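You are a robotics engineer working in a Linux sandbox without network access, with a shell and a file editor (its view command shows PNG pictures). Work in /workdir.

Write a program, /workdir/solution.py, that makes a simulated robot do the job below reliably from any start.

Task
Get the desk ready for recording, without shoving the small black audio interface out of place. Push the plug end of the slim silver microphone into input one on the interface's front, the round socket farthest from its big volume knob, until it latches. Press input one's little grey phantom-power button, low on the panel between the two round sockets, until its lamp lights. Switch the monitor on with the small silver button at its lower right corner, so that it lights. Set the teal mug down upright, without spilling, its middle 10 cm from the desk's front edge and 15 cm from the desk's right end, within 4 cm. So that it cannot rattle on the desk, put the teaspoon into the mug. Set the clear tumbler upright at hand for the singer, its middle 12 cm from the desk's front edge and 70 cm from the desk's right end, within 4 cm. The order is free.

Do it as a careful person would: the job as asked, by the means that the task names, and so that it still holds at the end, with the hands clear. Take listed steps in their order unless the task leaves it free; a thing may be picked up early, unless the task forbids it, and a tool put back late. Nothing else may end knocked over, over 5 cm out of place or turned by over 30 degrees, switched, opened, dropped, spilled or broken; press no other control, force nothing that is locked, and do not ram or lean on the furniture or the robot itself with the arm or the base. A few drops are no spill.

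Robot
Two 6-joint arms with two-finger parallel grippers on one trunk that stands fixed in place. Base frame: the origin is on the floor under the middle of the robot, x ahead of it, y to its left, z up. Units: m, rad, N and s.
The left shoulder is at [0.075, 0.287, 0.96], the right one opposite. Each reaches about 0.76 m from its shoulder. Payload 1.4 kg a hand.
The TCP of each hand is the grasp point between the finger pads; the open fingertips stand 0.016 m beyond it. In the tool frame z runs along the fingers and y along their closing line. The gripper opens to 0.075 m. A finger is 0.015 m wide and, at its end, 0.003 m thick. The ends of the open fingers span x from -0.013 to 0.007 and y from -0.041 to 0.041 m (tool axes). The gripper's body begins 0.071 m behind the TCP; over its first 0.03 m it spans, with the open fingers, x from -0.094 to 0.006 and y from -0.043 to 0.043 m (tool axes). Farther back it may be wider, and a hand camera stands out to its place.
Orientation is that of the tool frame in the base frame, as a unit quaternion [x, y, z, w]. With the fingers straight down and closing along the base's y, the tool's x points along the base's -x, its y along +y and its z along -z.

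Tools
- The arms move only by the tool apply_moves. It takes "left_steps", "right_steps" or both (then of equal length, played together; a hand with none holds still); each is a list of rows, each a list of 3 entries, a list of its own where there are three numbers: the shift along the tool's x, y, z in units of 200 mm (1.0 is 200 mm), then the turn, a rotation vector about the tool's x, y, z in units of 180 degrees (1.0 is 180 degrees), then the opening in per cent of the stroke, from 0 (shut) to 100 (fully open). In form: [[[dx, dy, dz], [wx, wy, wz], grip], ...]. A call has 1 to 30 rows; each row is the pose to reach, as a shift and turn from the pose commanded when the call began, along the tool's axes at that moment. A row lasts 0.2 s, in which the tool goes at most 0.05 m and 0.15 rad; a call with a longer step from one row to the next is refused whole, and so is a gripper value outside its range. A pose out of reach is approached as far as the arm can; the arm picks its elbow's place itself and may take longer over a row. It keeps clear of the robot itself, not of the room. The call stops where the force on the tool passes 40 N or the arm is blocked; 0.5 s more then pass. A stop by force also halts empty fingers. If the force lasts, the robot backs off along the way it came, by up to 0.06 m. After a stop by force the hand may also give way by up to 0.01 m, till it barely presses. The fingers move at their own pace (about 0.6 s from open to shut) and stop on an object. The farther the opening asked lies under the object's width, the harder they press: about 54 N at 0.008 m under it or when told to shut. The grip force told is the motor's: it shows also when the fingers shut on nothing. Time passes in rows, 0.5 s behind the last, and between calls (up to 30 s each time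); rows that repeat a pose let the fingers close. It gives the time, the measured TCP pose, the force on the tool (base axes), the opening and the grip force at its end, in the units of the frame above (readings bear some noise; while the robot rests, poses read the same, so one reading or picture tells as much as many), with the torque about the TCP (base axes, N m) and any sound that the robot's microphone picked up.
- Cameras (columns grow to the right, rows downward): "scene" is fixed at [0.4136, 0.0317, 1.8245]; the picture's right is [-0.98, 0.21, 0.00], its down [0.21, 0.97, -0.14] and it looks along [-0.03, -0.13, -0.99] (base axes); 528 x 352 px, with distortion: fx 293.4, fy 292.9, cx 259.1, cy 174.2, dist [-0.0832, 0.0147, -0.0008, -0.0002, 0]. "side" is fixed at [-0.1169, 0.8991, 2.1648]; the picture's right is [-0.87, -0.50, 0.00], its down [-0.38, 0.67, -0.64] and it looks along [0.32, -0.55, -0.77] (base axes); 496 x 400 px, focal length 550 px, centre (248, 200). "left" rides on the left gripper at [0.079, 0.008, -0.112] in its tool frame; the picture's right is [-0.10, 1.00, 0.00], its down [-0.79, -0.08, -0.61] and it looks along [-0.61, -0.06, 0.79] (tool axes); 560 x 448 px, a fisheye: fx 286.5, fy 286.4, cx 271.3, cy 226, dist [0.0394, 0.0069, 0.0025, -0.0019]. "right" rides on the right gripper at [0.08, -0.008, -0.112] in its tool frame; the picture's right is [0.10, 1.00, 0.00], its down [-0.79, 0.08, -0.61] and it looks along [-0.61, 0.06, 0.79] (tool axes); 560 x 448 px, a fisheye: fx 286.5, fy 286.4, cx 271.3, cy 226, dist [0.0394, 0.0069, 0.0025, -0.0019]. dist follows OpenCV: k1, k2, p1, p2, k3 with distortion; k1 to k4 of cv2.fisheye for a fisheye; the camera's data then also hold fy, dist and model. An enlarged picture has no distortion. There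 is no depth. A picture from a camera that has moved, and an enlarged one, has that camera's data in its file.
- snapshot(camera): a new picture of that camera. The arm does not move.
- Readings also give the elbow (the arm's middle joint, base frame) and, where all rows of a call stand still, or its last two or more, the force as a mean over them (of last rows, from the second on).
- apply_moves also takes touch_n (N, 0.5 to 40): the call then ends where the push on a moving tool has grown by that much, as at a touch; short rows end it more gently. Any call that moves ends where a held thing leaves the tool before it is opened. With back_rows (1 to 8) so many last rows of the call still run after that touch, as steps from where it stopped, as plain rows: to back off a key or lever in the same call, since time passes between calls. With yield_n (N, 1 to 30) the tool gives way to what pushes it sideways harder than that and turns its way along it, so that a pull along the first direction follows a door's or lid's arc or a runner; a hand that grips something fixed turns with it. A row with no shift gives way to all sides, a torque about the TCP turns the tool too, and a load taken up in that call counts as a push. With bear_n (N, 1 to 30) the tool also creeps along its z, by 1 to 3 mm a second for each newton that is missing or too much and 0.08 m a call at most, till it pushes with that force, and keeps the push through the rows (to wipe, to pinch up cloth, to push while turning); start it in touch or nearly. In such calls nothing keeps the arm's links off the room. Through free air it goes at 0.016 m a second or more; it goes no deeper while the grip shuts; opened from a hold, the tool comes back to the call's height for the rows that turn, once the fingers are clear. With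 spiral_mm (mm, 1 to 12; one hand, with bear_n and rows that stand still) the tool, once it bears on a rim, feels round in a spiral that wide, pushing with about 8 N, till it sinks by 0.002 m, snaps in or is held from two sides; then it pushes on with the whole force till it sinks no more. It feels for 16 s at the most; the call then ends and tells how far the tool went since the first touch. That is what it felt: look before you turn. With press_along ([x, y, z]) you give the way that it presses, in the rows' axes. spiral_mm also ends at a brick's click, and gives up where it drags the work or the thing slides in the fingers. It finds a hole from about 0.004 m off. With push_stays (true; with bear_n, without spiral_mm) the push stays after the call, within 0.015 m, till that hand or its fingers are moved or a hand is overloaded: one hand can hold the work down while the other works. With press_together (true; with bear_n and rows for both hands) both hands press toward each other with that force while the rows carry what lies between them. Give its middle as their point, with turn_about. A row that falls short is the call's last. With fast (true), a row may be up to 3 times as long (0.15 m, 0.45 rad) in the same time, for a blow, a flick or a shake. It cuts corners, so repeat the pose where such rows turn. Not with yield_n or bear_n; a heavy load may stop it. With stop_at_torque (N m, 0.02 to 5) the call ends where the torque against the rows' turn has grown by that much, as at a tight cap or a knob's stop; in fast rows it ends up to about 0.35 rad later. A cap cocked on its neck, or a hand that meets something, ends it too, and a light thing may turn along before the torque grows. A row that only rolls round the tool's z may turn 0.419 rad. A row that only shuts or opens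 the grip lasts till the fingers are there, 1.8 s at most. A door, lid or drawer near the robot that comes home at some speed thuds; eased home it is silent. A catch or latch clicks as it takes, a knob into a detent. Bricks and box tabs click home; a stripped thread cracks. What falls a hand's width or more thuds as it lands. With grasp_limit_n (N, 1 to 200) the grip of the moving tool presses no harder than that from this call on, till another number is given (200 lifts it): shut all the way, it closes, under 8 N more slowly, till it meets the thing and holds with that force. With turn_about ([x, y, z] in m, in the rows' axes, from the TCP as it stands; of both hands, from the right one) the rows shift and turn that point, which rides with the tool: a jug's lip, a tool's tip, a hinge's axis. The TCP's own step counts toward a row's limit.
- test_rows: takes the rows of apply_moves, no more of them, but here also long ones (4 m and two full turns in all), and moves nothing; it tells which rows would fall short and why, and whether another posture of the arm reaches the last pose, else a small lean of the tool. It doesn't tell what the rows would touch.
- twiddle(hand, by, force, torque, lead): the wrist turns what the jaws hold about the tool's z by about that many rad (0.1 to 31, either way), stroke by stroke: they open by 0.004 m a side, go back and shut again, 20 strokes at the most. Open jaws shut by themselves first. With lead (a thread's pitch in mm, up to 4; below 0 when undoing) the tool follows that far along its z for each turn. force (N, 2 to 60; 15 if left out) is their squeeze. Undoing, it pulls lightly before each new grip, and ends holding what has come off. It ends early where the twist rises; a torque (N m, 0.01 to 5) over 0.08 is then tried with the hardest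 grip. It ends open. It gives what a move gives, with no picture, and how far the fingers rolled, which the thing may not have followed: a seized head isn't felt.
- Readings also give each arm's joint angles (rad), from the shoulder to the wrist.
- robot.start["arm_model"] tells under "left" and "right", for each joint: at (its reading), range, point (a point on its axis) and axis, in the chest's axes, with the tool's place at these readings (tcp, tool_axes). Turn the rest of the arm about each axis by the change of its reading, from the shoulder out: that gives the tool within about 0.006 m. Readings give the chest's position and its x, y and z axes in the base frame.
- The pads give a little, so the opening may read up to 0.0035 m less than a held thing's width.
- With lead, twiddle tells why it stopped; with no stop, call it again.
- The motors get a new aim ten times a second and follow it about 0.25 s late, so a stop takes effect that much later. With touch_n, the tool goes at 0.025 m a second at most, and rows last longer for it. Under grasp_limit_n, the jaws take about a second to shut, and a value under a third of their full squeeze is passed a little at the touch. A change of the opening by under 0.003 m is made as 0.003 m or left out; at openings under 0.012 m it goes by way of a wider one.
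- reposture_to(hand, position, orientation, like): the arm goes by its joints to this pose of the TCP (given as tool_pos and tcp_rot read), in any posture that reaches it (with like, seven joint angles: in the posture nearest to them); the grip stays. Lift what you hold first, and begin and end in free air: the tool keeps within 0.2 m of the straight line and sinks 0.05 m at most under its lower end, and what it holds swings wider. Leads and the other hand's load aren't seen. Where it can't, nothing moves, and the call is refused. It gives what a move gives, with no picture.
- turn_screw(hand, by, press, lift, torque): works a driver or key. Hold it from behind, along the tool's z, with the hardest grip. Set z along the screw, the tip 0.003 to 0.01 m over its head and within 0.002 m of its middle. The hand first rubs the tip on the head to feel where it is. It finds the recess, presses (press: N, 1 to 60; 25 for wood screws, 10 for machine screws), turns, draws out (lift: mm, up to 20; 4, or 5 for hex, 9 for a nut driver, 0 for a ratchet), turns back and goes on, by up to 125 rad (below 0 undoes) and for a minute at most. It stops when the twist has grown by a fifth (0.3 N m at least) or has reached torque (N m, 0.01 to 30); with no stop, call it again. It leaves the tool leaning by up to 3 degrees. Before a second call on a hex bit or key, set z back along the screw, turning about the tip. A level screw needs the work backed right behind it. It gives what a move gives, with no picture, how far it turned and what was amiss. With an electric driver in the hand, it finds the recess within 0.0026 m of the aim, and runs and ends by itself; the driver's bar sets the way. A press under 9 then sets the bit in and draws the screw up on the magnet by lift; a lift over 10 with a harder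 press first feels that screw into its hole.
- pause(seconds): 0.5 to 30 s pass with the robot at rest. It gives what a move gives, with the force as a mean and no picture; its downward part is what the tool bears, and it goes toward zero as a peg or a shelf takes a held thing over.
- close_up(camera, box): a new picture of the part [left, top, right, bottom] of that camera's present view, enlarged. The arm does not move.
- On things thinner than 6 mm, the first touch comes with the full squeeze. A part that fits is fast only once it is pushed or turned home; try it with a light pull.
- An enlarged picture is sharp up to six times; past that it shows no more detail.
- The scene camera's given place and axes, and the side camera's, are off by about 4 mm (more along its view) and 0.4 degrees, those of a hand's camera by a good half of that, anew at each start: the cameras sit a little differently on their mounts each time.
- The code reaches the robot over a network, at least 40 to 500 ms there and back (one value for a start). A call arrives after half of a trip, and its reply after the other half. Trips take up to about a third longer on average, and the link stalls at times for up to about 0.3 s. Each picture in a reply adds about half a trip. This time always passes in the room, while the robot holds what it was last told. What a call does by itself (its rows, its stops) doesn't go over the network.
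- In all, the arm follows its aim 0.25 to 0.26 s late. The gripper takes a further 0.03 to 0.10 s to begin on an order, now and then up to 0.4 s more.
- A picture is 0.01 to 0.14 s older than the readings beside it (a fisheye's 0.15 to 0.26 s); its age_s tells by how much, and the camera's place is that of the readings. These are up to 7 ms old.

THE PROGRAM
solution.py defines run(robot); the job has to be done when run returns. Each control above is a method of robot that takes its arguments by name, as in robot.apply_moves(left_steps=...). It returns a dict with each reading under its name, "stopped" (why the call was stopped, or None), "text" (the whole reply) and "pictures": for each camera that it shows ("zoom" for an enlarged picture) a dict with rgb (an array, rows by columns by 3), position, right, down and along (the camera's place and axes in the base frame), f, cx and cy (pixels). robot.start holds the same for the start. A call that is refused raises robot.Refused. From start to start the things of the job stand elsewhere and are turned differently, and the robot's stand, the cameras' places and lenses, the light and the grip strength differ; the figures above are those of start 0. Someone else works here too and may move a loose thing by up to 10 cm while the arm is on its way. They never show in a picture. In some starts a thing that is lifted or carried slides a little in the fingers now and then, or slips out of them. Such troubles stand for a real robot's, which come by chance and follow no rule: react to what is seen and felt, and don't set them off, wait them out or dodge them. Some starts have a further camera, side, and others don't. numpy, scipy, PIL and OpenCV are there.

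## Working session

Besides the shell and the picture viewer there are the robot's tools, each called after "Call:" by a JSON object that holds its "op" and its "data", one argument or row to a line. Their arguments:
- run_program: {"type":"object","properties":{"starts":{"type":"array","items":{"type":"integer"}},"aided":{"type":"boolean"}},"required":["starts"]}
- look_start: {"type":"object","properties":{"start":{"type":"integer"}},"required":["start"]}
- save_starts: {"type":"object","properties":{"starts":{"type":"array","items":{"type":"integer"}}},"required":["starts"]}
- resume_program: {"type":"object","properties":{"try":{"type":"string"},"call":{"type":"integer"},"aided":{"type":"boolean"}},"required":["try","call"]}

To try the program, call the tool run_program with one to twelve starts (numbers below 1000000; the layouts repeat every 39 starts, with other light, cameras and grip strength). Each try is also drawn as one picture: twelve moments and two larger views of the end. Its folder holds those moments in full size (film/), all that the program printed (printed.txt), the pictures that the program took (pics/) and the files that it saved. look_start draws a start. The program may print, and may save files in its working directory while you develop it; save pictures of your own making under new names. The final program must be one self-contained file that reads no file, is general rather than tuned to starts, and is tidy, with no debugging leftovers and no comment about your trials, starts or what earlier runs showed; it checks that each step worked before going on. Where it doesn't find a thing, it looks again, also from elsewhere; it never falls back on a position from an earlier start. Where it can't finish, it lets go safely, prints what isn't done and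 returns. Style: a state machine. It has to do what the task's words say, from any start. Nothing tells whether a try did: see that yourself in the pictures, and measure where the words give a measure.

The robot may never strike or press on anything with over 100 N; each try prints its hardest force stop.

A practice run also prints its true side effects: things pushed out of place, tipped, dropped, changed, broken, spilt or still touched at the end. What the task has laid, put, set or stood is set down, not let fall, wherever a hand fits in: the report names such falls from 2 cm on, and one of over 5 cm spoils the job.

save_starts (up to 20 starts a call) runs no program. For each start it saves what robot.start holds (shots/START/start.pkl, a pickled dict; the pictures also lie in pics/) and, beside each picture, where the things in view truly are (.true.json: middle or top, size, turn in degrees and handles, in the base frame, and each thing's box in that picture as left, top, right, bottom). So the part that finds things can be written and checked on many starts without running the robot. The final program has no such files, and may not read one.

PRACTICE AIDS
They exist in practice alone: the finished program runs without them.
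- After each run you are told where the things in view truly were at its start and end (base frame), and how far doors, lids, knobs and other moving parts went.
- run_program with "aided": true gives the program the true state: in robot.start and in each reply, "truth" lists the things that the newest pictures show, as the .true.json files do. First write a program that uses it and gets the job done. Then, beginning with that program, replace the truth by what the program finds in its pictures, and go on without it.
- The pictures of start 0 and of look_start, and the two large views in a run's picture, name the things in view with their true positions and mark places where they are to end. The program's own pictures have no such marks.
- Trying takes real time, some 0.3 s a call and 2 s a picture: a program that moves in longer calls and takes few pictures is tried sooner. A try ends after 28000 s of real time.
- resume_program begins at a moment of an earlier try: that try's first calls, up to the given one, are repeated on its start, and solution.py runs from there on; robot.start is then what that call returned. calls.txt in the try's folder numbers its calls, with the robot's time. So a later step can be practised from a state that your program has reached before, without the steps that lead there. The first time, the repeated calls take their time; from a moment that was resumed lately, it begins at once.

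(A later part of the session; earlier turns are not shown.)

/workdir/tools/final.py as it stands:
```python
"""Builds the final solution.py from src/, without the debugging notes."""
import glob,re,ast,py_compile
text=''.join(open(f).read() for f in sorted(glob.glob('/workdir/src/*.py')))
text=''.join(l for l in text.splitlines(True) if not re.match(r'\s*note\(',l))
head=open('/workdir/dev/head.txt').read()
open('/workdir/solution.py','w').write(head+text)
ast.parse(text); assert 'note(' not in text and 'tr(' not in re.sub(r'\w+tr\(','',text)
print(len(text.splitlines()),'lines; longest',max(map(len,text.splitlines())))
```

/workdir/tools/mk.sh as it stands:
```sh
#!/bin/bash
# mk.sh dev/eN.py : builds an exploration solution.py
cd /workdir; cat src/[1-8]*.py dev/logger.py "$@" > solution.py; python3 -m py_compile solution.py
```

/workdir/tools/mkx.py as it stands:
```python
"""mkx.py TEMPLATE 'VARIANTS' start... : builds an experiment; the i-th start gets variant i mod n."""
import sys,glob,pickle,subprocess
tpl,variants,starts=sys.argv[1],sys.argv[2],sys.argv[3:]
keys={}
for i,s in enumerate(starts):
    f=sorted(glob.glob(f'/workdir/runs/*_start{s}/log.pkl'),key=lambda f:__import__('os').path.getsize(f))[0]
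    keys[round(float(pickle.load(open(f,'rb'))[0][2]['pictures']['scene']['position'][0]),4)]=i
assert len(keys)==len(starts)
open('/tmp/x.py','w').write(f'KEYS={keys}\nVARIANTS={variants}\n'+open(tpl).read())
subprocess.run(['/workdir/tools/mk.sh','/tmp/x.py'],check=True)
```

Call:
{"op": "run_program", "data": {
  "starts": [0,1,2,5,18,27,30,6,11,28],
  "aided": true
}}

```text
start 0: the program ran to its end; ended at 466 s after 155 calls; force stops 0; side effects: none; picture: runs/076_start0/film.png
truly, at the start (base frame, m): audio interface middle [0.555, -0.057, 0.761], turned -84.0 degrees; mug middle [0.394, -0.339, 0.775], turned 103.0 degrees; desk front top [0.385, 0.25, 0.728], turned -90.0 degrees; teaspoon middle [0.336, -0.147, 0.735], turned 14.0 degrees; tumbler middle [0.449, 0.307, 0.774], turned -91.0 degrees; condenser microphone middle [0.332, 0.2, 0.738], turned -90.0 degrees; input one gain knob middle [0.48, 0.003, 0.78], turned to 0.0 degrees (shut 0.0, open 270.0); input two gain knob middle [0.484, -0.04, 0.781], turned to 0.0 degrees (shut 0.0, open 270.0); monitor mix knob middle [0.487, -0.059, 0.78], turned to 135.0 degrees (shut 0.0, open 270.0); main volume knob middle [0.492, -0.129, 0.776], turned to 45.0 degrees (shut 0.0, open 270.0); memory card middle [0.546, 0.182, 0.729], turned -78.0 degrees; headphone volume knob middle [0.497, -0.158, 0.783], turned to 0.0 degrees (shut 0.0, open 270.0); headphone plug middle [0.502, -0.158, 0.755], turned -84.0 degrees
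truly, at the end (base frame, m): audio interface middle [0.555, -0.066, 0.76], turned -83.0 degrees; input one phantom power button middle [0.481, -0.007, 0.76], slid to -0.0 (shut 0.0, open 0.002); mug middle [0.394, -0.339, 0.775], turned 103.0 degrees; desk front top [0.385, 0.25, 0.728], turned -90.0 degrees; teaspoon middle [0.336, -0.147, 0.735], turned 14.0 degrees; tumbler middle [0.449, 0.307, 0.774], turned -91.0 degrees; input two release tab middle [0.483, -0.029, 0.786], turned to -0.0 degrees (shut 0.0, open 30.0); input two gain knob middle [0.484, -0.05, 0.778], turned to 0.0 degrees (shut 0.0, open 270.0); monitor mix knob middle [0.486, -0.069, 0.778], turned to 135.0 degrees (shut 0.0, open 270.0); input two phantom power button middle [0.486, -0.05, 0.76], slid to -0.0 (shut 0.0, open 0.002); input one gain knob middle [0.478, -0.007, 0.778], turned to 0.0 degrees (shut 0.0, open 270.0); input one release tab middle [0.478, 0.014, 0.785], turned to -0.0 degrees (shut 0.0, open 30.0); main volume knob middle [0.493, -0.139, 0.773], turned to 45.0 degrees (shut 0.0, open 270.0); headphone volume knob middle [0.498, -0.168, 0.781], turned to 0.0 degrees (shut 0.0, open 270.0); headphone plug middle [0.503, -0.165, 0.753], turned -86.0 degrees; condenser microphone middle [0.332, 0.2, 0.738], turned -90.0 degrees
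truly, parts that move: input one gain knob turns from 0 (shut) to 270 (open) degrees: 0 at the start, 0 to 0 on the way, 0 at the end; input two gain knob turns from 0 (shut) to 270 (open) degrees: 0 at the start, 0 to 0 on the way, 0 at the end; monitor mix knob turns from 0 (shut) to 270 (open) degrees: 135 at the start, 135 to 135 on the way, 135 at the end; main volume knob turns from 0 (shut) to 270 (open) degrees: 45 at the start, 45 to 45 on the way, 45 at the end; headphone volume knob turns from 0 (shut) to 270 (open) degrees: 0 at the start, 0 to 0 on the way, 0 at the end; monitor power button slides from 0 (shut) to 2 (open) mm: -0 at the start, -0 to -0 on the way, -0 at the end; input two release tab turns from 0 (shut) to 30 (open) degrees: -0 at the start, -0 to -0 on the way, -0 at the end; input one release tab turns from 0 (shut) to 30 (open) degrees: -0 at the start, -0 to -0 on the way, -0 at the end

start 1: the program ran to its end; ended at 460 s after 157 calls; force stops 0; side effects: none; picture: runs/076_start1/film.png
truly, at the start (base frame, m): audio interface middle [0.559, -0.111, 0.761], turned -79.0 degrees; mug middle [0.496, -0.325, 0.775], turned 83.0 degrees; desk front top [0.385, 0.2, 0.728], turned -90.0 degrees; teaspoon middle [0.347, -0.085, 0.735], turned -48.0 degrees; tumbler middle [0.448, 0.308, 0.774], turned -109.0 degrees; condenser microphone middle [0.332, 0.15, 0.738], turned -90.0 degrees; monitor mix knob middle [0.491, -0.119, 0.779], turned to 135.0 degrees (shut 0.0, open 270.0); input two gain knob middle [0.487, -0.101, 0.78], turned to 0.0 degrees (shut 0.0, open 270.0); main volume knob middle [0.502, -0.189, 0.776], turned to 45.0 degrees (shut 0.0, open 270.0); headphone volume knob middle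 [0.51, -0.217, 0.783], turned to 0.0 degrees (shut 0.0, open 270.0); input one gain knob middle [0.478, -0.058, 0.779], turned to 0.0 degrees (shut 0.0, open 270.0); headphone plug middle [0.515, -0.217, 0.755], turned -79.0 degrees; memory card middle [0.546, 0.132, 0.729], turned -78.0 degrees; enter key middle [0.584, 0.19, 0.736], slid to -0.0 (shut 0.0, open 0.002); keypad point key middle [0.584, 0.208, 0.736], slid to -0.0 (shut 0.0, open 0.002); keypad zero key middle [0.583, 0.234, 0.736], slid to -0.0 (shut 0.0, open 0.002)
truly, at the end (base frame, m): audio interface middle [0.559, -0.112, 0.761], turned -79.0 degrees; input one phantom power button middle [0.481, -0.059, 0.761], slid to -0.0 (shut 0.0, open 0.002); mug middle [0.496, -0.325, 0.775], turned 83.0 degrees; desk front top [0.385, 0.2, 0.728], turned -90.0 degrees; teaspoon middle [0.347, -0.085, 0.735], turned -48.0 degrees; tumbler middle [0.448, 0.308, 0.774], turned -109.0 degrees; input two release tab middle [0.485, -0.08, 0.788], turned to -0.0 degrees (shut 0.0, open 30.0); input one gain knob middle [0.479, -0.059, 0.779], turned to 0.0 degrees (shut 0.0, open 270.0); input two gain knob middle [0.487, -0.101, 0.78], turned to 0.0 degrees (shut 0.0, open 270.0); input one release tab middle [0.477, -0.038, 0.787], turned to -0.0 degrees (shut 0.0, open 30.0); input two phantom power button middle [0.489, -0.101, 0.762], slid to -0.0 (shut 0.0, open 0.002); monitor mix knob middle [0.491, -0.12, 0.78], turned to 135.0 degrees (shut 0.0, open 270.0); main volume knob middle [0.502, -0.19, 0.775], turned to 45.0 degrees (shut 0.0, open 270.0); headphone volume knob middle [0.509, -0.218, 0.783], turned to 0.0 degrees (shut 0.0, open 270.0); headphone plug middle [0.515, -0.216, 0.755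], turned -80.0 degrees; memory card middle [0.546, 0.132, 0.729], turned -78.0 degrees
truly, parts that move: monitor mix knob turns from 0 (shut) to 270 (open) degrees: 135 at the start, 135 to 135 on the way, 135 at the end; input two gain knob turns from 0 (shut) to 270 (open) degrees: 0 at the start, 0 to 0 on the way, 0 at the end; main volume knob turns from 0 (shut) to 270 (open) degrees: 45 at the start, 45 to 45 on the way, 45 at the end; headphone volume knob turns from 0 (shut) to 270 (open) degrees: 0 at the start, 0 to 0 on the way, 0 at the end; input one gain knob turns from 0 (shut) to 270 (open) degrees: 0 at the start, 0 to 0 on the way, 0 at the end; enter key slides from 0 (shut) to 2 (open) mm: -0 at the start, -0 to -0 on the way, -0 at the end; keypad point key slides from 0 (shut) to 2 (open) mm: -0 at the start, -0 to -0 on the way, -0 at the end; keypad zero key slides from 0 (shut) to 2 (open) mm: -0 at the start, -0 to -0 on the way, -0 at the end

start 2: the program ran to its end; ended at 456 s after 162 calls; force stops 0; side effects: none; picture: runs/076_start2/film.png
truly, at the start (base frame, m): audio interface middle [0.605, -0.107, 0.761], turned -84.0 degrees; mug middle [0.557, -0.417, 0.775], turned -16.0 degrees; desk front top [0.435, 0.2, 0.728], turned -90.0 degrees; teaspoon middle [0.419, -0.235, 0.735], turned -77.0 degrees; tumbler middle [0.534, 0.169, 0.774], turned 1.0 degrees; condenser microphone middle [0.382, 0.15, 0.738], turned -90.0 degrees; monitor mix knob middle [0.537, -0.109, 0.78], turned to 135.0 degrees (shut 0.0, open 270.0); main volume knob middle [0.542, -0.179, 0.776], turned to 45.0 degrees (shut 0.0, open 270.0); input two gain knob middle [0.534, -0.09, 0.781], turned to 0.0 degrees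 (shut 0.0, open 270.0); headphone volume knob middle [0.547, -0.208, 0.783], turned to 0.0 degrees (shut 0.0, open 270.0); input one gain knob middle [0.53, -0.047, 0.78], turned to 0.0 degrees (shut 0.0, open 270.0); headphone plug middle [0.552, -0.208, 0.755], turned -84.0 degrees; memory card middle [0.596, 0.132, 0.729], turned -78.0 degrees
truly, at the end (base frame, m): audio interface middle [0.606, -0.115, 0.76], turned -83.0 degrees; input one phantom power button middle [0.532, -0.056, 0.76], slid to -0.0 (shut 0.0, open 0.002); mug middle [0.557, -0.417, 0.775], turned -16.0 degrees; desk front top [0.435, 0.2, 0.728], turned -90.0 degrees; teaspoon middle [0.419, -0.235, 0.735], turned -77.0 degrees; tumbler middle [0.534, 0.169, 0.774], turned 1.0 degrees; input two release tab middle [0.534, -0.078, 0.786], turned to -0.0 degrees (shut 0.0, open 30.0); input two gain knob middle [0.535, -0.099, 0.779], turned to 0.0 degrees (shut 0.0, open 270.0); monitor mix knob middle [0.537, -0.118, 0.778], turned to 135.0 degrees (shut 0.0, open 270.0); input two phantom power button middle [0.537, -0.099, 0.761], slid to -0.0 (shut 0.0, open 0.002); input one gain knob middle [0.53, -0.056, 0.778], turned to 0.0 degrees (shut 0.0, open 270.0); input one release tab middle [0.529, -0.035, 0.786], turned to -0.0 degrees (shut 0.0, open 30.0); main volume knob middle [0.544, -0.189, 0.774], turned to 45.0 degrees (shut 0.0, open 270.0); headphone volume knob middle [0.549, -0.217, 0.781], turned to 0.0 degrees (shut 0.0, open 270.0); headphone plug middle [0.555, -0.214, 0.754], turned -85.0 degrees; condenser microphone middle [0.382, 0.15, 0.738], turned -90.0 degrees
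truly, parts that move: monitor mix knob turns from 0 (shut) to 270 (open) degrees: 135 at the start, 135 to 135 on the way, 135 at the end; main volume knob turns from 0 (shut) to 270 (open) degrees: 45 at the start, 45 to 45 on the way, 45 at the end; input two gain knob turns from 0 (shut) to 270 (open) degrees: 0 at the start, 0 to 0 on the way, 0 at the end; headphone volume knob turns from 0 (shut) to 270 (open) degrees: 0 at the start, 0 to 0 on the way, 0 at the end; input one gain knob turns from 0 (shut) to 270 (open) degrees: 0 at the start, 0 to 0 on the way, 0 at the end; monitor power button slides from 0 (shut) to 2 (open) mm: -0 at the start, -0 to -0 on the way, -0 at the end; input one phantom power button slides from 0 (shut) to 2 (open) mm: -0 at the start, -0 to -0 on the way, -0 at the end; input two release tab turns from 0 (shut) to 30 (open) degrees: -0 at the start, -0 to -0 on the way, -0 at the end

start 5: the program ran to its end; ended at 458 s after 160 calls; force stops 0; side effects: none; picture: runs/076_start5/film.png
truly, at the start (base frame, m): audio interface middle [0.559, -0.061, 0.761], turned -79.0 degrees; mug middle [0.419, -0.274, 0.775], turned -62.0 degrees; desk front top [0.385, 0.25, 0.728], turned -90.0 degrees; teaspoon middle [0.413, -0.045, 0.735], turned -84.0 degrees; tumbler middle [0.533, 0.138, 0.775], turned 98.0 degrees; condenser microphone middle [0.332, 0.2, 0.738], turned -90.0 degrees; input two gain knob middle [0.487, -0.051, 0.78], turned to 0.0 degrees (shut 0.0, open 270.0); monitor mix knob middle [0.491, -0.069, 0.779], turned to 135.0 degrees (shut 0.0, open 270.0); input one gain knob middle [0.478, -0.008, 0.779], turned to 0.0 degrees (shut 0.0, open 270.0); main volume knob middle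 [0.503, -0.139, 0.776], turned to 45.0 degrees (shut 0.0, open 270.0); headphone volume knob middle [0.51, -0.167, 0.783], turned to 0.0 degrees (shut 0.0, open 270.0); headphone plug middle [0.515, -0.167, 0.755], turned -79.0 degrees; memory card middle [0.546, 0.182, 0.729], turned -78.0 degrees
truly, at the end (base frame, m): audio interface middle [0.559, -0.063, 0.761], turned -79.0 degrees; input one phantom power button middle [0.481, -0.01, 0.761], slid to -0.0 (shut 0.0, open 0.002); mug middle [0.419, -0.274, 0.775], turned -62.0 degrees; desk front top [0.385, 0.25, 0.728], turned -90.0 degrees; teaspoon middle [0.413, -0.045, 0.735], turned -84.0 degrees; tumbler middle [0.533, 0.138, 0.775], turned 98.0 degrees; input two release tab middle [0.484, -0.031, 0.787], turned to -0.0 degrees (shut 0.0, open 30.0); input one gain knob middle [0.478, -0.01, 0.779], turned to 0.0 degrees (shut 0.0, open 270.0); input two gain knob middle [0.486, -0.052, 0.78], turned to 0.0 degrees (shut 0.0, open 270.0); input one release tab middle [0.476, 0.011, 0.786], turned to -0.0 degrees (shut 0.0, open 30.0); monitor mix knob middle [0.49, -0.071, 0.779], turned to 135.0 degrees (shut 0.0, open 270.0); input two phantom power button middle [0.489, -0.052, 0.762], slid to -0.0 (shut 0.0, open 0.002); main volume knob middle [0.502, -0.141, 0.775], turned to 45.0 degrees (shut 0.0, open 270.0); headphone volume knob middle [0.509, -0.169, 0.783], turned to 0.0 degrees (shut 0.0, open 270.0); headphone plug middle [0.515, -0.167, 0.754], turned -80.0 degrees; memory card middle [0.546, 0.182, 0.729], turned -78.0 degrees
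truly, parts that move: input two gain knob turns from 0 (shut) to 270 (open) degrees: 0 at the start, 0 to 0 on the way, 0 at the end; monitor mix knob turns from 0 (shut) to 270 (open) degrees: 135 at the start, 135 to 135 on the way, 135 at the end; input one gain knob turns from 0 (shut) to 270 (open) degrees: 0 at the start, 0 to 0 on the way, 0 at the end; main volume knob turns from 0 (shut) to 270 (open) degrees: 45 at the start, 45 to 45 on the way, 45 at the end; headphone volume knob turns from 0 (shut) to 270 (open) degrees: 0 at the start, 0 to 0 on the way, 0 at the end; input two release tab turns from 0 (shut) to 30 (open) degrees: -0 at the start, -0 to -0 on the way, -0 at the end; input one release tab turns from 0 (shut) to 30 (open) degrees: -0 at the start, -0 to -0 on the way, -0 at the end; enter key slides from 0 (shut) to 2 (open) mm: -0 at the start, -0 to -0 on the way, -0 at the end

start 18: the program ran to its end; ended at 457 s after 162 calls; force stops 0; side effects: none; picture: runs/076_start18/film.png
truly, at the start (base frame, m): audio interface middle [0.605, -0.007, 0.761], turned -84.0 degrees; mug middle [0.433, -0.293, 0.775], turned -92.0 degrees; desk front top [0.435, 0.3, 0.728], turned -90.0 degrees; teaspoon middle [0.377, -0.151, 0.735], turned 154.0 degrees; tumbler middle [0.524, 0.33, 0.774], turned -156.0 degrees; condenser microphone middle [0.382, 0.25, 0.738], turned -90.0 degrees; input one gain knob middle [0.53, 0.053, 0.78], turned to 0.0 degrees (shut 0.0, open 270.0); input two gain knob middle [0.534, 0.01, 0.781], turned to 0.0 degrees (shut 0.0, open 270.0); monitor mix knob middle [0.537, -0.009, 0.78], turned to 135.0 degrees (shut 0.0, open 270.0); memory card middle [0.596, 0.232, 0.729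], turned -78.0 degrees; main volume knob middle [0.542, -0.079, 0.776], turned to 45.0 degrees (shut 0.0, open 270.0); headphone volume knob middle [0.547, -0.108, 0.783], turned to 0.0 degrees (shut 0.0, open 270.0)
truly, at the end (base frame, m): audio interface middle [0.606, -0.009, 0.761], turned -84.0 degrees; input one phantom power button middle [0.532, 0.051, 0.762], slid to -0.0 (shut 0.0, open 0.002); mug middle [0.433, -0.293, 0.775], turned -92.0 degrees; desk front top [0.435, 0.3, 0.728], turned -90.0 degrees; teaspoon middle [0.377, -0.151, 0.735], turned 154.0 degrees; tumbler middle [0.524, 0.33, 0.774], turned -156.0 degrees; input two release tab middle [0.535, 0.029, 0.788], turned to -0.0 degrees (shut 0.0, open 30.0); input two gain knob middle [0.535, 0.008, 0.781], turned to 0.0 degrees (shut 0.0, open 270.0); monitor mix knob middle [0.537, -0.011, 0.78], turned to 135.0 degrees (shut 0.0, open 270.0); input two phantom power button middle [0.537, 0.008, 0.763], slid to -0.0 (shut 0.0, open 0.002); input one gain knob middle [0.53, 0.051, 0.78], turned to 0.0 degrees (shut 0.0, open 270.0); input one release tab middle [0.53, 0.072, 0.787], turned to -0.0 degrees (shut 0.0, open 30.0); main volume knob middle [0.543, -0.082, 0.776], turned to 45.0 degrees (shut 0.0, open 270.0); headphone volume knob middle [0.547, -0.11, 0.783], turned to 0.0 degrees (shut 0.0, open 270.0); headphone plug middle [0.553, -0.11, 0.755], turned -84.0 degrees; condenser microphone middle [0.382, 0.25, 0.738], turned -90.0 degrees
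truly, parts that move: input one gain knob turns from 0 (shut) to 270 (open) degrees: 0 at the start, 0 to 0 on the way, 0 at the end; input two gain knob turns from 0 (shut) to 270 (open) degrees: 0 at the start, 0 to 0 on the way, 0 at the end; monitor mix knob turns from 0 (shut) to 270 (open) degrees: 135 at the start, 135 to 135 on the way, 135 at the end; main volume knob turns from 0 (shut) to 270 (open) degrees: 45 at the start, 45 to 45 on the way, 45 at the end; headphone volume knob turns from 0 (shut) to 270 (open) degrees: 0 at the start, 0 to 0 on the way, 0 at the end; monitor power button slides from 0 (shut) to 2 (open) mm: -0 at the start, -0 to -0 on the way, -0 at the end; input two release tab turns from 0 (shut) to 30 (open) degrees: -0 at the start, -0 to -0 on the way, -0 at the end; input one release tab turns from 0 (shut) to 30 (open) degrees: -0 at the start, -0 to -0 on the way, -0 at the end

start 27: the program ran to its end; ended at 461 s after 165 calls; force stops 0; side effects: none; picture: runs/076_start27/film.png
truly, at the start (base frame, m): audio interface middle [0.555, -0.057, 0.761], turned -84.0 degrees; mug middle [0.419, -0.328, 0.775], turned -145.0 degrees; desk front top [0.385, 0.25, 0.728], turned -90.0 degrees; teaspoon middle [0.314, -0.057, 0.735], turned 164.0 degrees; tumbler middle [0.458, 0.39, 0.774], turned -168.0 degrees; condenser microphone middle [0.332, 0.2, 0.738], turned -90.0 degrees; headphone volume knob middle [0.497, -0.158, 0.783], turned to 0.0 degrees (shut 0.0, open 270.0); main volume knob middle [0.492, -0.129, 0.776], turned to 45.0 degrees (shut 0.0, open 270.0); monitor mix knob middle [0.487, -0.059, 0.78], turned to 135.0 degrees (shut 0.0, open 270.0); input two gain knob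 middle [0.484, -0.04, 0.781], turned to 0.0 degrees (shut 0.0, open 270.0); headphone plug middle [0.502, -0.158, 0.755], turned -84.0 degrees; memory card middle [0.546, 0.182, 0.729], turned -78.0 degrees; enter key middle [0.584, 0.24, 0.736], slid to -0.0 (shut 0.0, open 0.002); keypad point key middle [0.584, 0.258, 0.736], slid to -0.0 (shut 0.0, open 0.002); keypad zero key middle [0.583, 0.284, 0.736], slid to -0.0 (shut 0.0, open 0.002); keypad equals key middle [0.603, 0.241, 0.738], slid to -0.0 (shut 0.0, open 0.002)
truly, at the end (base frame, m): audio interface middle [0.556, -0.057, 0.761], turned -84.0 degrees; input one phantom power button middle [0.483, 0.003, 0.762], slid to -0.0 (shut 0.0, open 0.002); mug middle [0.419, -0.328, 0.775], turned -145.0 degrees; desk front top [0.385, 0.25, 0.728], turned -90.0 degrees; teaspoon middle [0.314, -0.057, 0.735], turned 164.0 degrees; tumbler middle [0.458, 0.39, 0.774], turned -168.0 degrees; input two release tab middle [0.485, -0.019, 0.788], turned to -0.0 degrees (shut 0.0, open 30.0); input one gain knob middle [0.481, 0.003, 0.78], turned to 0.0 degrees (shut 0.0, open 270.0); input two gain knob middle [0.485, -0.04, 0.781], turned to 0.0 degrees (shut 0.0, open 270.0); input one release tab middle [0.481, 0.024, 0.787], turned to -0.0 degrees (shut 0.0, open 30.0); monitor mix knob middle [0.487, -0.059, 0.78], turned to 135.0 degrees (shut 0.0, open 270.0); input two phantom power button middle [0.487, -0.04, 0.763], slid to -0.0 (shut 0.0, open 0.002); main volume knob middle [0.492, -0.13, 0.776], turned to 45.0 degrees (shut 0.0, open 270.0); headphone volume knob middle [0.497, -0.158, 0.783], turned to 0.0 degrees (shut 0.0, open 270.0); headphone plug middle [0.502, -0.158, 0.755], turned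 -84.0 degrees; memory card middle [0.546, 0.182, 0.729], turned -78.0 degrees
truly, parts that move: headphone volume knob turns from 0 (shut) to 270 (open) degrees: 0 at the start, 0 to 0 on the way, 0 at the end; main volume knob turns from 0 (shut) to 270 (open) degrees: 45 at the start, 45 to 45 on the way, 45 at the end; monitor mix knob turns from 0 (shut) to 270 (open) degrees: 135 at the start, 135 to 135 on the way, 135 at the end; input two gain knob turns from 0 (shut) to 270 (open) degrees: 0 at the start, 0 to 0 on the way, 0 at the end; enter key slides from 0 (shut) to 2 (open) mm: -0 at the start, -0 to -0 on the way, -0 at the end; keypad point key slides from 0 (shut) to 2 (open) mm: -0 at the start, -0 to -0 on the way, -0 at the end; keypad zero key slides from 0 (shut) to 2 (open) mm: -0 at the start, -0 to -0 on the way, -0 at the end; keypad equals key slides from 0 (shut) to 2 (open) mm: -0 at the start, -0 to -0 on the way, -0 at the end

start 30: the program ran to its end; ended at 459 s after 154 calls; force stops 0; side effects: none; picture: runs/076_start30/film.png
truly, at the start (base frame, m): audio interface middle [0.555, -0.007, 0.761], turned -84.0 degrees; mug middle [0.449, -0.194, 0.775], turned -37.0 degrees; desk front top [0.385, 0.3, 0.728], turned -90.0 degrees; teaspoon middle [0.348, -0.033, 0.735], turned -120.0 degrees; tumbler middle [0.429, 0.323, 0.774], turned 171.0 degrees; condenser microphone middle [0.332, 0.25, 0.738], turned -90.0 degrees; input one gain knob middle [0.48, 0.053, 0.78], turned to 0.0 degrees (shut 0.0, open 270.0); input two gain knob middle [0.484, 0.01, 0.781], turned to 0.0 degrees (shut 0.0, open 270.0); monitor mix knob middle [0.487, -0.009, 0.78], turned to 135.0 degrees (shut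 0.0, open 270.0); memory card middle [0.546, 0.232, 0.729], turned -78.0 degrees; main volume knob middle [0.492, -0.079, 0.776], turned to 45.0 degrees (shut 0.0, open 270.0); headphone volume knob middle [0.497, -0.108, 0.783], turned to 0.0 degrees (shut 0.0, open 270.0); enter key middle [0.584, 0.29, 0.736], slid to -0.0 (shut 0.0, open 0.002); keypad point key middle [0.584, 0.308, 0.736], slid to -0.0 (shut 0.0, open 0.002); headphone plug middle [0.502, -0.108, 0.755], turned -84.0 degrees; keypad equals key middle [0.603, 0.291, 0.738], slid to -0.0 (shut 0.0, open 0.002)
truly, at the end (base frame, m): audio interface middle [0.555, -0.012, 0.761], turned -84.0 degrees; input one phantom power button middle [0.481, 0.048, 0.761], slid to -0.0 (shut 0.0, open 0.002); mug middle [0.449, -0.194, 0.775], turned -37.0 degrees; desk front top [0.385, 0.3, 0.728], turned -90.0 degrees; teaspoon middle [0.351, 0.032, 0.735], turned -125.0 degrees; tumbler middle [0.429, 0.323, 0.774], turned 171.0 degrees; input two gain knob middle [0.484, 0.005, 0.78], turned to 0.0 degrees (shut 0.0, open 270.0); input two release tab middle [0.484, 0.026, 0.787], turned to -0.0 degrees (shut 0.0, open 30.0); monitor mix knob middle [0.486, -0.014, 0.779], turned to 135.0 degrees (shut 0.0, open 270.0); input one gain knob middle [0.479, 0.048, 0.779], turned to 0.0 degrees (shut 0.0, open 270.0); input one release tab middle [0.479, 0.069, 0.786], turned to -0.0 degrees (shut 0.0, open 30.0); main volume knob middle [0.492, -0.085, 0.775], turned to 45.0 degrees (shut 0.0, open 270.0); headphone volume knob middle [0.497, -0.113, 0.782], turned to 0.0 degrees (shut 0.0, open 270.0); headphone plug middle [0.503, -0.111, 0.754], turned -85.0 degrees; condenser microphone middle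 [0.332, 0.25, 0.738], turned -90.0 degrees; memory card middle [0.546, 0.232, 0.729], turned -78.0 degrees
truly, parts that move: input one gain knob turns from 0 (shut) to 270 (open) degrees: 0 at the start, 0 to 0 on the way, 0 at the end; input two gain knob turns from 0 (shut) to 270 (open) degrees: 0 at the start, 0 to 0 on the way, 0 at the end; monitor mix knob turns from 0 (shut) to 270 (open) degrees: 135 at the start, 135 to 135 on the way, 135 at the end; main volume knob turns from 0 (shut) to 270 (open) degrees: 45 at the start, 45 to 45 on the way, 45 at the end; headphone volume knob turns from 0 (shut) to 270 (open) degrees: 0 at the start, 0 to 0 on the way, 0 at the end; enter key slides from 0 (shut) to 2 (open) mm: -0 at the start, -0 to -0 on the way, -0 at the end; keypad point key slides from 0 (shut) to 2 (open) mm: -0 at the start, -0 to -0 on the way, -0 at the end; keypad equals key slides from 0 (shut) to 2 (open) mm: -0 at the start, -0 to -0 on the way, -0 at the end

start 6: the program ran to its end; ended at 209 s after 78 calls; force stops 0; side effects: none; picture: runs/076_start6/film.png
truly, at the start (base frame, m): audio interface middle [0.605, -0.057, 0.761], turned -84.0 degrees; mug middle [0.487, -0.361, 0.775], turned -130.0 degrees; desk front top [0.435, 0.25, 0.728], turned -90.0 degrees; teaspoon middle [0.358, -0.213, 0.735], turned 5.0 degrees; tumbler middle [0.481, 0.279, 0.774], turned -109.0 degrees; condenser microphone middle [0.382, 0.2, 0.738], turned -90.0 degrees; input one gain knob middle [0.53, 0.003, 0.78], turned to 0.0 degrees (shut 0.0, open 270.0); monitor mix knob middle [0.537, -0.058, 0.78], turned to 135.0 degrees (shut 0.0, open 270.0); input two gain knob middle [0.534, -0.04, 0.781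], turned to 0.0 degrees (shut 0.0, open 270.0); main volume knob middle [0.542, -0.129, 0.776], turned to 45.0 degrees (shut 0.0, open 270.0); headphone volume knob middle [0.547, -0.158, 0.783], turned to 0.0 degrees (shut 0.0, open 270.0); headphone plug middle [0.552, -0.158, 0.755], turned -84.0 degrees
truly, at the end (base frame, m): audio interface middle [0.598, -0.054, 0.751], turned -86.0 degrees; input one phantom power button middle [0.527, 0.007, 0.741], slid to -0.0 (shut 0.0, open 0.002); mug middle [0.487, -0.361, 0.775], turned -130.0 degrees; desk front top [0.435, 0.25, 0.728], turned -90.0 degrees; teaspoon middle [0.358, -0.213, 0.735], turned 5.0 degrees; tumbler middle [0.481, 0.279, 0.774], turned -109.0 degrees; input two release tab middle [0.525, -0.014, 0.767], turned to -0.0 degrees (shut 0.0, open 30.0); input two gain knob middle [0.526, -0.036, 0.76], turned to 0.0 degrees (shut 0.0, open 270.0); input one gain knob middle [0.522, 0.007, 0.759], turned to 0.0 degrees (shut 0.0, open 270.0); monitor mix knob middle [0.527, -0.054, 0.759], turned to 135.0 degrees (shut 0.0, open 270.0); input one release tab middle [0.522, 0.028, 0.766], turned to -0.0 degrees (shut 0.0, open 30.0); main volume knob middle [0.532, -0.125, 0.754], turned to 45.0 degrees (shut 0.0, open 270.0); headphone volume knob middle [0.534, -0.154, 0.762], turned to 0.0 degrees (shut 0.0, open 270.0); headphone plug middle [0.546, -0.163, 0.742], turned -86.0 degrees; memory card middle [0.596, 0.182, 0.729], turned -78.0 degrees; condenser microphone middle [0.382, 0.2, 0.738], turned -90.0 degrees
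truly, parts that move: input one gain knob turns from 0 (shut) to 270 (open) degrees: 0 at the start, 0 to 0 on the way, 0 at the end; monitor mix knob turns from 0 (shut) to 270 (open) degrees: 135 at the start, 135 to 135 on the way, 135 at the end; input two gain knob turns from 0 (shut) to 270 (open) degrees: 0 at the start, 0 to 0 on the way, 0 at the end; main volume knob turns from 0 (shut) to 270 (open) degrees: 45 at the start, 45 to 45 on the way, 45 at the end; headphone volume knob turns from 0 (shut) to 270 (open) degrees: 0 at the start, 0 to 0 on the way, 0 at the end; monitor power button slides from 0 (shut) to 2 (open) mm: -0 at the start, -0 to -0 on the way, -0 at the end; input one phantom power button slides from 0 (shut) to 2 (open) mm: -0 at the start, -0 to -0 on the way, -0 at the end; input two release tab turns from 0 (shut) to 30 (open) degrees: -0 at the start, -0 to -0 on the way, -0 at the end

start 11: the program ran to its end; ended at 456 s after 153 calls; force stops 0; side effects: none; picture: runs/076_start11/film.png
truly, at the start (base frame, m): audio interface middle [0.655, -0.057, 0.761], turned -84.0 degrees; mug middle [0.424, -0.318, 0.775], turned 165.0 degrees; desk front top [0.485, 0.25, 0.728], turned -90.0 degrees; teaspoon middle [0.413, -0.222, 0.735], turned 11.0 degrees; tumbler middle [0.526, 0.374, 0.774], turned 73.0 degrees; condenser microphone middle [0.432, 0.2, 0.738], turned -90.0 degrees; headphone volume knob middle [0.597, -0.158, 0.783], turned to 0.0 degrees (shut 0.0, open 270.0); main volume knob middle [0.592, -0.129, 0.776], turned to 45.0 degrees (shut 0.0, open 270.0); monitor mix knob middle [0.587, -0.059, 0.78], turned to 135.0 degrees (shut 0.0, open 270.0); input two gain knob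 middle [0.584, -0.04, 0.781], turned to 0.0 degrees (shut 0.0, open 270.0); headphone plug middle [0.602, -0.158, 0.755], turned -84.0 degrees; input one gain knob middle [0.58, 0.003, 0.78], turned to 0.0 degrees (shut 0.0, open 270.0)
truly, at the end (base frame, m): audio interface middle [0.657, -0.063, 0.761], turned -83.0 degrees; input one phantom power button middle [0.582, -0.004, 0.761], slid to -0.0 (shut 0.0, open 0.002); mug middle [0.424, -0.318, 0.775], turned 165.0 degrees; desk front top [0.485, 0.25, 0.728], turned -90.0 degrees; teaspoon middle [0.413, -0.222, 0.735], turned 11.0 degrees; tumbler middle [0.526, 0.374, 0.774], turned 73.0 degrees; input two gain knob middle [0.585, -0.047, 0.78], turned to 0.0 degrees (shut 0.0, open 270.0); monitor mix knob middle [0.588, -0.065, 0.78], turned to 135.0 degrees (shut 0.0, open 270.0); input two release tab middle [0.585, -0.025, 0.788], turned to -0.0 degrees (shut 0.0, open 30.0); input two phantom power button middle [0.587, -0.047, 0.762], slid to -0.0 (shut 0.0, open 0.002); input one gain knob middle [0.58, -0.004, 0.779], turned to 0.0 degrees (shut 0.0, open 270.0); input one release tab middle [0.58, 0.017, 0.787], turned to -0.0 degrees (shut 0.0, open 30.0); main volume knob middle [0.594, -0.136, 0.775], turned to 45.0 degrees (shut 0.0, open 270.0); headphone volume knob middle [0.599, -0.165, 0.783], turned to 0.0 degrees (shut 0.0, open 270.0); headphone plug middle [0.605, -0.163, 0.754], turned -84.0 degrees; condenser microphone middle [0.432, 0.2, 0.738], turned -90.0 degrees
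truly, parts that move: headphone volume knob turns from 0 (shut) to 270 (open) degrees: 0 at the start, 0 to 0 on the way, 0 at the end; main volume knob turns from 0 (shut) to 270 (open) degrees: 45 at the start, 45 to 45 on the way, 45 at the end; monitor mix knob turns from 0 (shut) to 270 (open) degrees: 135 at the start, 135 to 135 on the way, 135 at the end; input two gain knob turns from 0 (shut) to 270 (open) degrees: 0 at the start, 0 to 0 on the way, 0 at the end; input one gain knob turns from 0 (shut) to 270 (open) degrees: 0 at the start, 0 to 0 on the way, 0 at the end; input two release tab turns from 0 (shut) to 30 (open) degrees: -0 at the start, -0 to -0 on the way, -0 at the end; input one release tab turns from 0 (shut) to 30 (open) degrees: -0 at the start, -0 to -0 on the way, -0 at the end; enter key slides from 0 (shut) to 2 (open) mm: -0 at the start, -0 to -0 on the way, -0 at the end

start 28: the program ran to its end; ended at 458 s after 161 calls; force stops 0; side effects: none; picture: runs/076_start28/film.png
truly, at the start (base frame, m): audio interface middle [0.609, -0.061, 0.761], turned -79.0 degrees; mug middle [0.511, -0.31, 0.775], turned -53.0 degrees; desk front top [0.435, 0.25, 0.728], turned -90.0 degrees; teaspoon middle [0.351, -0.207, 0.735], turned -66.0 degrees; tumbler middle [0.545, 0.291, 0.774], turned 93.0 degrees; condenser microphone middle [0.382, 0.2, 0.738], turned -90.0 degrees; input one gain knob middle [0.528, -0.008, 0.779], turned to 0.0 degrees (shut 0.0, open 270.0); monitor mix knob middle [0.541, -0.069, 0.779], turned to 135.0 degrees (shut 0.0, open 270.0); main volume knob middle [0.553, -0.139, 0.776], turned to 45.0 degrees (shut 0.0, open 270.0); headphone volume knob middle [0.56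, -0.167, 0.783], turned to 0.0 degrees (shut 0.0, open 270.0); headphone plug middle [0.565, -0.167, 0.755], turned -79.0 degrees; memory card middle [0.596, 0.182, 0.729], turned -78.0 degrees; enter key middle [0.634, 0.24, 0.736], slid to -0.0 (shut 0.0, open 0.002)
truly, at the end (base frame, m): audio interface middle [0.61, -0.066, 0.761], turned -79.0 degrees; input one phantom power button middle [0.531, -0.014, 0.76], slid to -0.0 (shut 0.0, open 0.002); mug middle [0.511, -0.31, 0.775], turned -53.0 degrees; desk front top [0.435, 0.25, 0.728], turned -90.0 degrees; teaspoon middle [0.351, -0.207, 0.735], turned -66.0 degrees; tumbler middle [0.545, 0.291, 0.774], turned 93.0 degrees; input two release tab middle [0.535, -0.035, 0.787], turned to -0.0 degrees (shut 0.0, open 30.0); input one gain knob middle [0.529, -0.014, 0.778], turned to 0.0 degrees (shut 0.0, open 270.0); input two gain knob middle [0.537, -0.056, 0.779], turned to 0.0 degrees (shut 0.0, open 270.0); input one release tab middle [0.527, 0.008, 0.786], turned to -0.0 degrees (shut 0.0, open 30.0); monitor mix knob middle [0.541, -0.074, 0.779], turned to 135.0 degrees (shut 0.0, open 270.0); input two phantom power button middle [0.54, -0.056, 0.761], slid to -0.0 (shut 0.0, open 0.002); main volume knob middle [0.554, -0.145, 0.775], turned to 45.0 degrees (shut 0.0, open 270.0); headphone volume knob middle [0.561, -0.172, 0.782], turned to 0.0 degrees (shut 0.0, open 270.0); headphone plug middle [0.567, -0.17, 0.754], turned -80.0 degrees; memory card middle [0.596, 0.182, 0.729], turned -78.0 degrees
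truly, parts that move: input one gain knob turns from 0 (shut) to 270 (open) degrees: 0 at the start, 0 to 0 on the way, 0 at the end; monitor mix knob turns from 0 (shut) to 270 (open) degrees: 135 at the start, 135 to 135 on the way, 135 at the end; main volume knob turns from 0 (shut) to 270 (open) degrees: 45 at the start, 45 to 45 on the way, 45 at the end; headphone volume knob turns from 0 (shut) to 270 (open) degrees: 0 at the start, 0 to 0 on the way, 0 at the end; enter key slides from 0 (shut) to 2 (open) mm: -0 at the start, -0 to -0 on the way, -0 at the end; monitor power button slides from 0 (shut) to 2 (open) mm: -0 at the start, -0 to -0 on the way, -0 at the end; input two release tab turns from 0 (shut) to 30 (open) degrees: -0 at the start, -0 to -0 on the way, -0 at the end; input one release tab turns from 0 (shut) to 30 (open) degrees: -0 at the start, -0 to -0 on the way, -0 at the end
```

```bash
cd /workdir && python3 tools/final.py >/dev/null; for d in runs/076_*; do echo -n "${d:14} "; grep -E "RESULT" $d/notes.txt | cut -c1-120; done; ls runs/076_start6/pics | tr '\n' ' '; cat tools/mont.py
```

```text
0 #152 t459 RESULT base ok 403 [-3.9 3.9 -1.6] <box [0.551, -0.061, 0.762] y-84.0 t90> <headphone plug [0.5, -0.161, 0.755
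1 #154 t455 RESULT fl ok 401 [-0.353 0.163 0.055] <box [0.553, -0.11, 0.763] y-80.0 t90> <headphone plug [0.511, -0.214, 0
11 #150 t450 RESULT base ok 401 [-5.5 5. -1.9] <box [0.651, -0.06, 0.762] y-84.0 t90> <headphone plug [0.601, -0.161, 0.756
18 #159 t452 RESULT base ok 402 [-0.2 4.4 -1.1] <box [0.6, -0.006, 0.762] y-85.0 t90> <headphone plug [0.548, -0.107, 0.756
2 #159 t450 RESULT base ok 402 [-4.7 3.1 -1.4] <box [0.601, -0.112, 0.762] y-84.0 t90> <headphone plug [0.551, -0.212, 0.7
27 #162 t456 RESULT fl ok 404 [ 0.594 -0.105 -0.299] <box [0.55, -0.054, 0.763] y-85.0 t90> <headphone plug [0.498, -0.156,
28 #158 t452 RESULT fl ok 400 [-2.3 0.5 -0.7] <box [0.604, -0.064, 0.763] y-79.0 t90> <headphone plug [0.562, -0.168, 0.757
30 #151 t453 RESULT base ok 401 [-0.8 3.6 -1.1] <box [0.55, -0.008, 0.762] y-84.0 t90> <headphone plug [0.499, -0.108, 0.75
5 #157 t453 RESULT fl ok 402 [ 1.9 0.4 -0. ] <box [0.553, -0.06, 0.763] y-80.0 t90> <headphone plug [0.51, -0.164, 0.757] 
6 #75 t203 RESULT fl COL 151 [-0.6 -2.3 -5.2] <box [0.598, -0.054, 0.751] y-86.0 t90> <headphone plug [0.546, -0.163, 0.74
000_left.json 000_left.png 000_right.json 000_right.png 000_scene.json 000_scene.png 000_side.json 000_side.png 011_zoom.json 011_zoom.png 012_zoom.json 012_zoom.png 013_zoom.json 013_zoom.png 014_zoom.json 014_zoom.png 018_zoom.json 018_zoom.png 036_zoom.json 036_zoom.png 048_zoom.json 048_zoom.png 059_zoom.json 059_zoom.png 071_zoom.json 071_zoom.png 082_zoom.json 082_zoom.png 092_zoom.json 092_zoom.png 100_zoom.json 100_zoom.png 103_zoom.json 103_zoom.png import sys,cv2,numpy as np,os
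# mont.py out cols size files...
out,cols,size=sys.argv[1],int(sys.argv[2]),int(sys.argv[3]); ims=[]
for f in sys.argv[4:]:
    im=cv2.imread(f); s=size/max(im.shape[:2]); im=cv2.resize(im,None,fx=s,fy=s,interpolation=cv2.INTER_AREA if s<1 else cv2.INTER_CUBIC)
    cv2.putText(im,f.split('/')[1][:14]+' '+os.path.basename(f)[:-4] if f.count('/')>1 else f,(3,12),0,0.4,(0,255,255),1); ims.append(im)
H=max(i.shape[0] for i in ims);W=max(i.shape[1] for i in ims)
while len(ims)%cols: ims.append(np.zeros((H,W,3),np.uint8))
ims=[cv2.copyMakeBorder(i,0,H-i.shape[0],0,W-i.shape[1],0) for i in ims]
cv2.imwrite(out,np.vstack([np.hstack(ims[i:i+cols]) for i in range(0,len(ims),cols)]))
```

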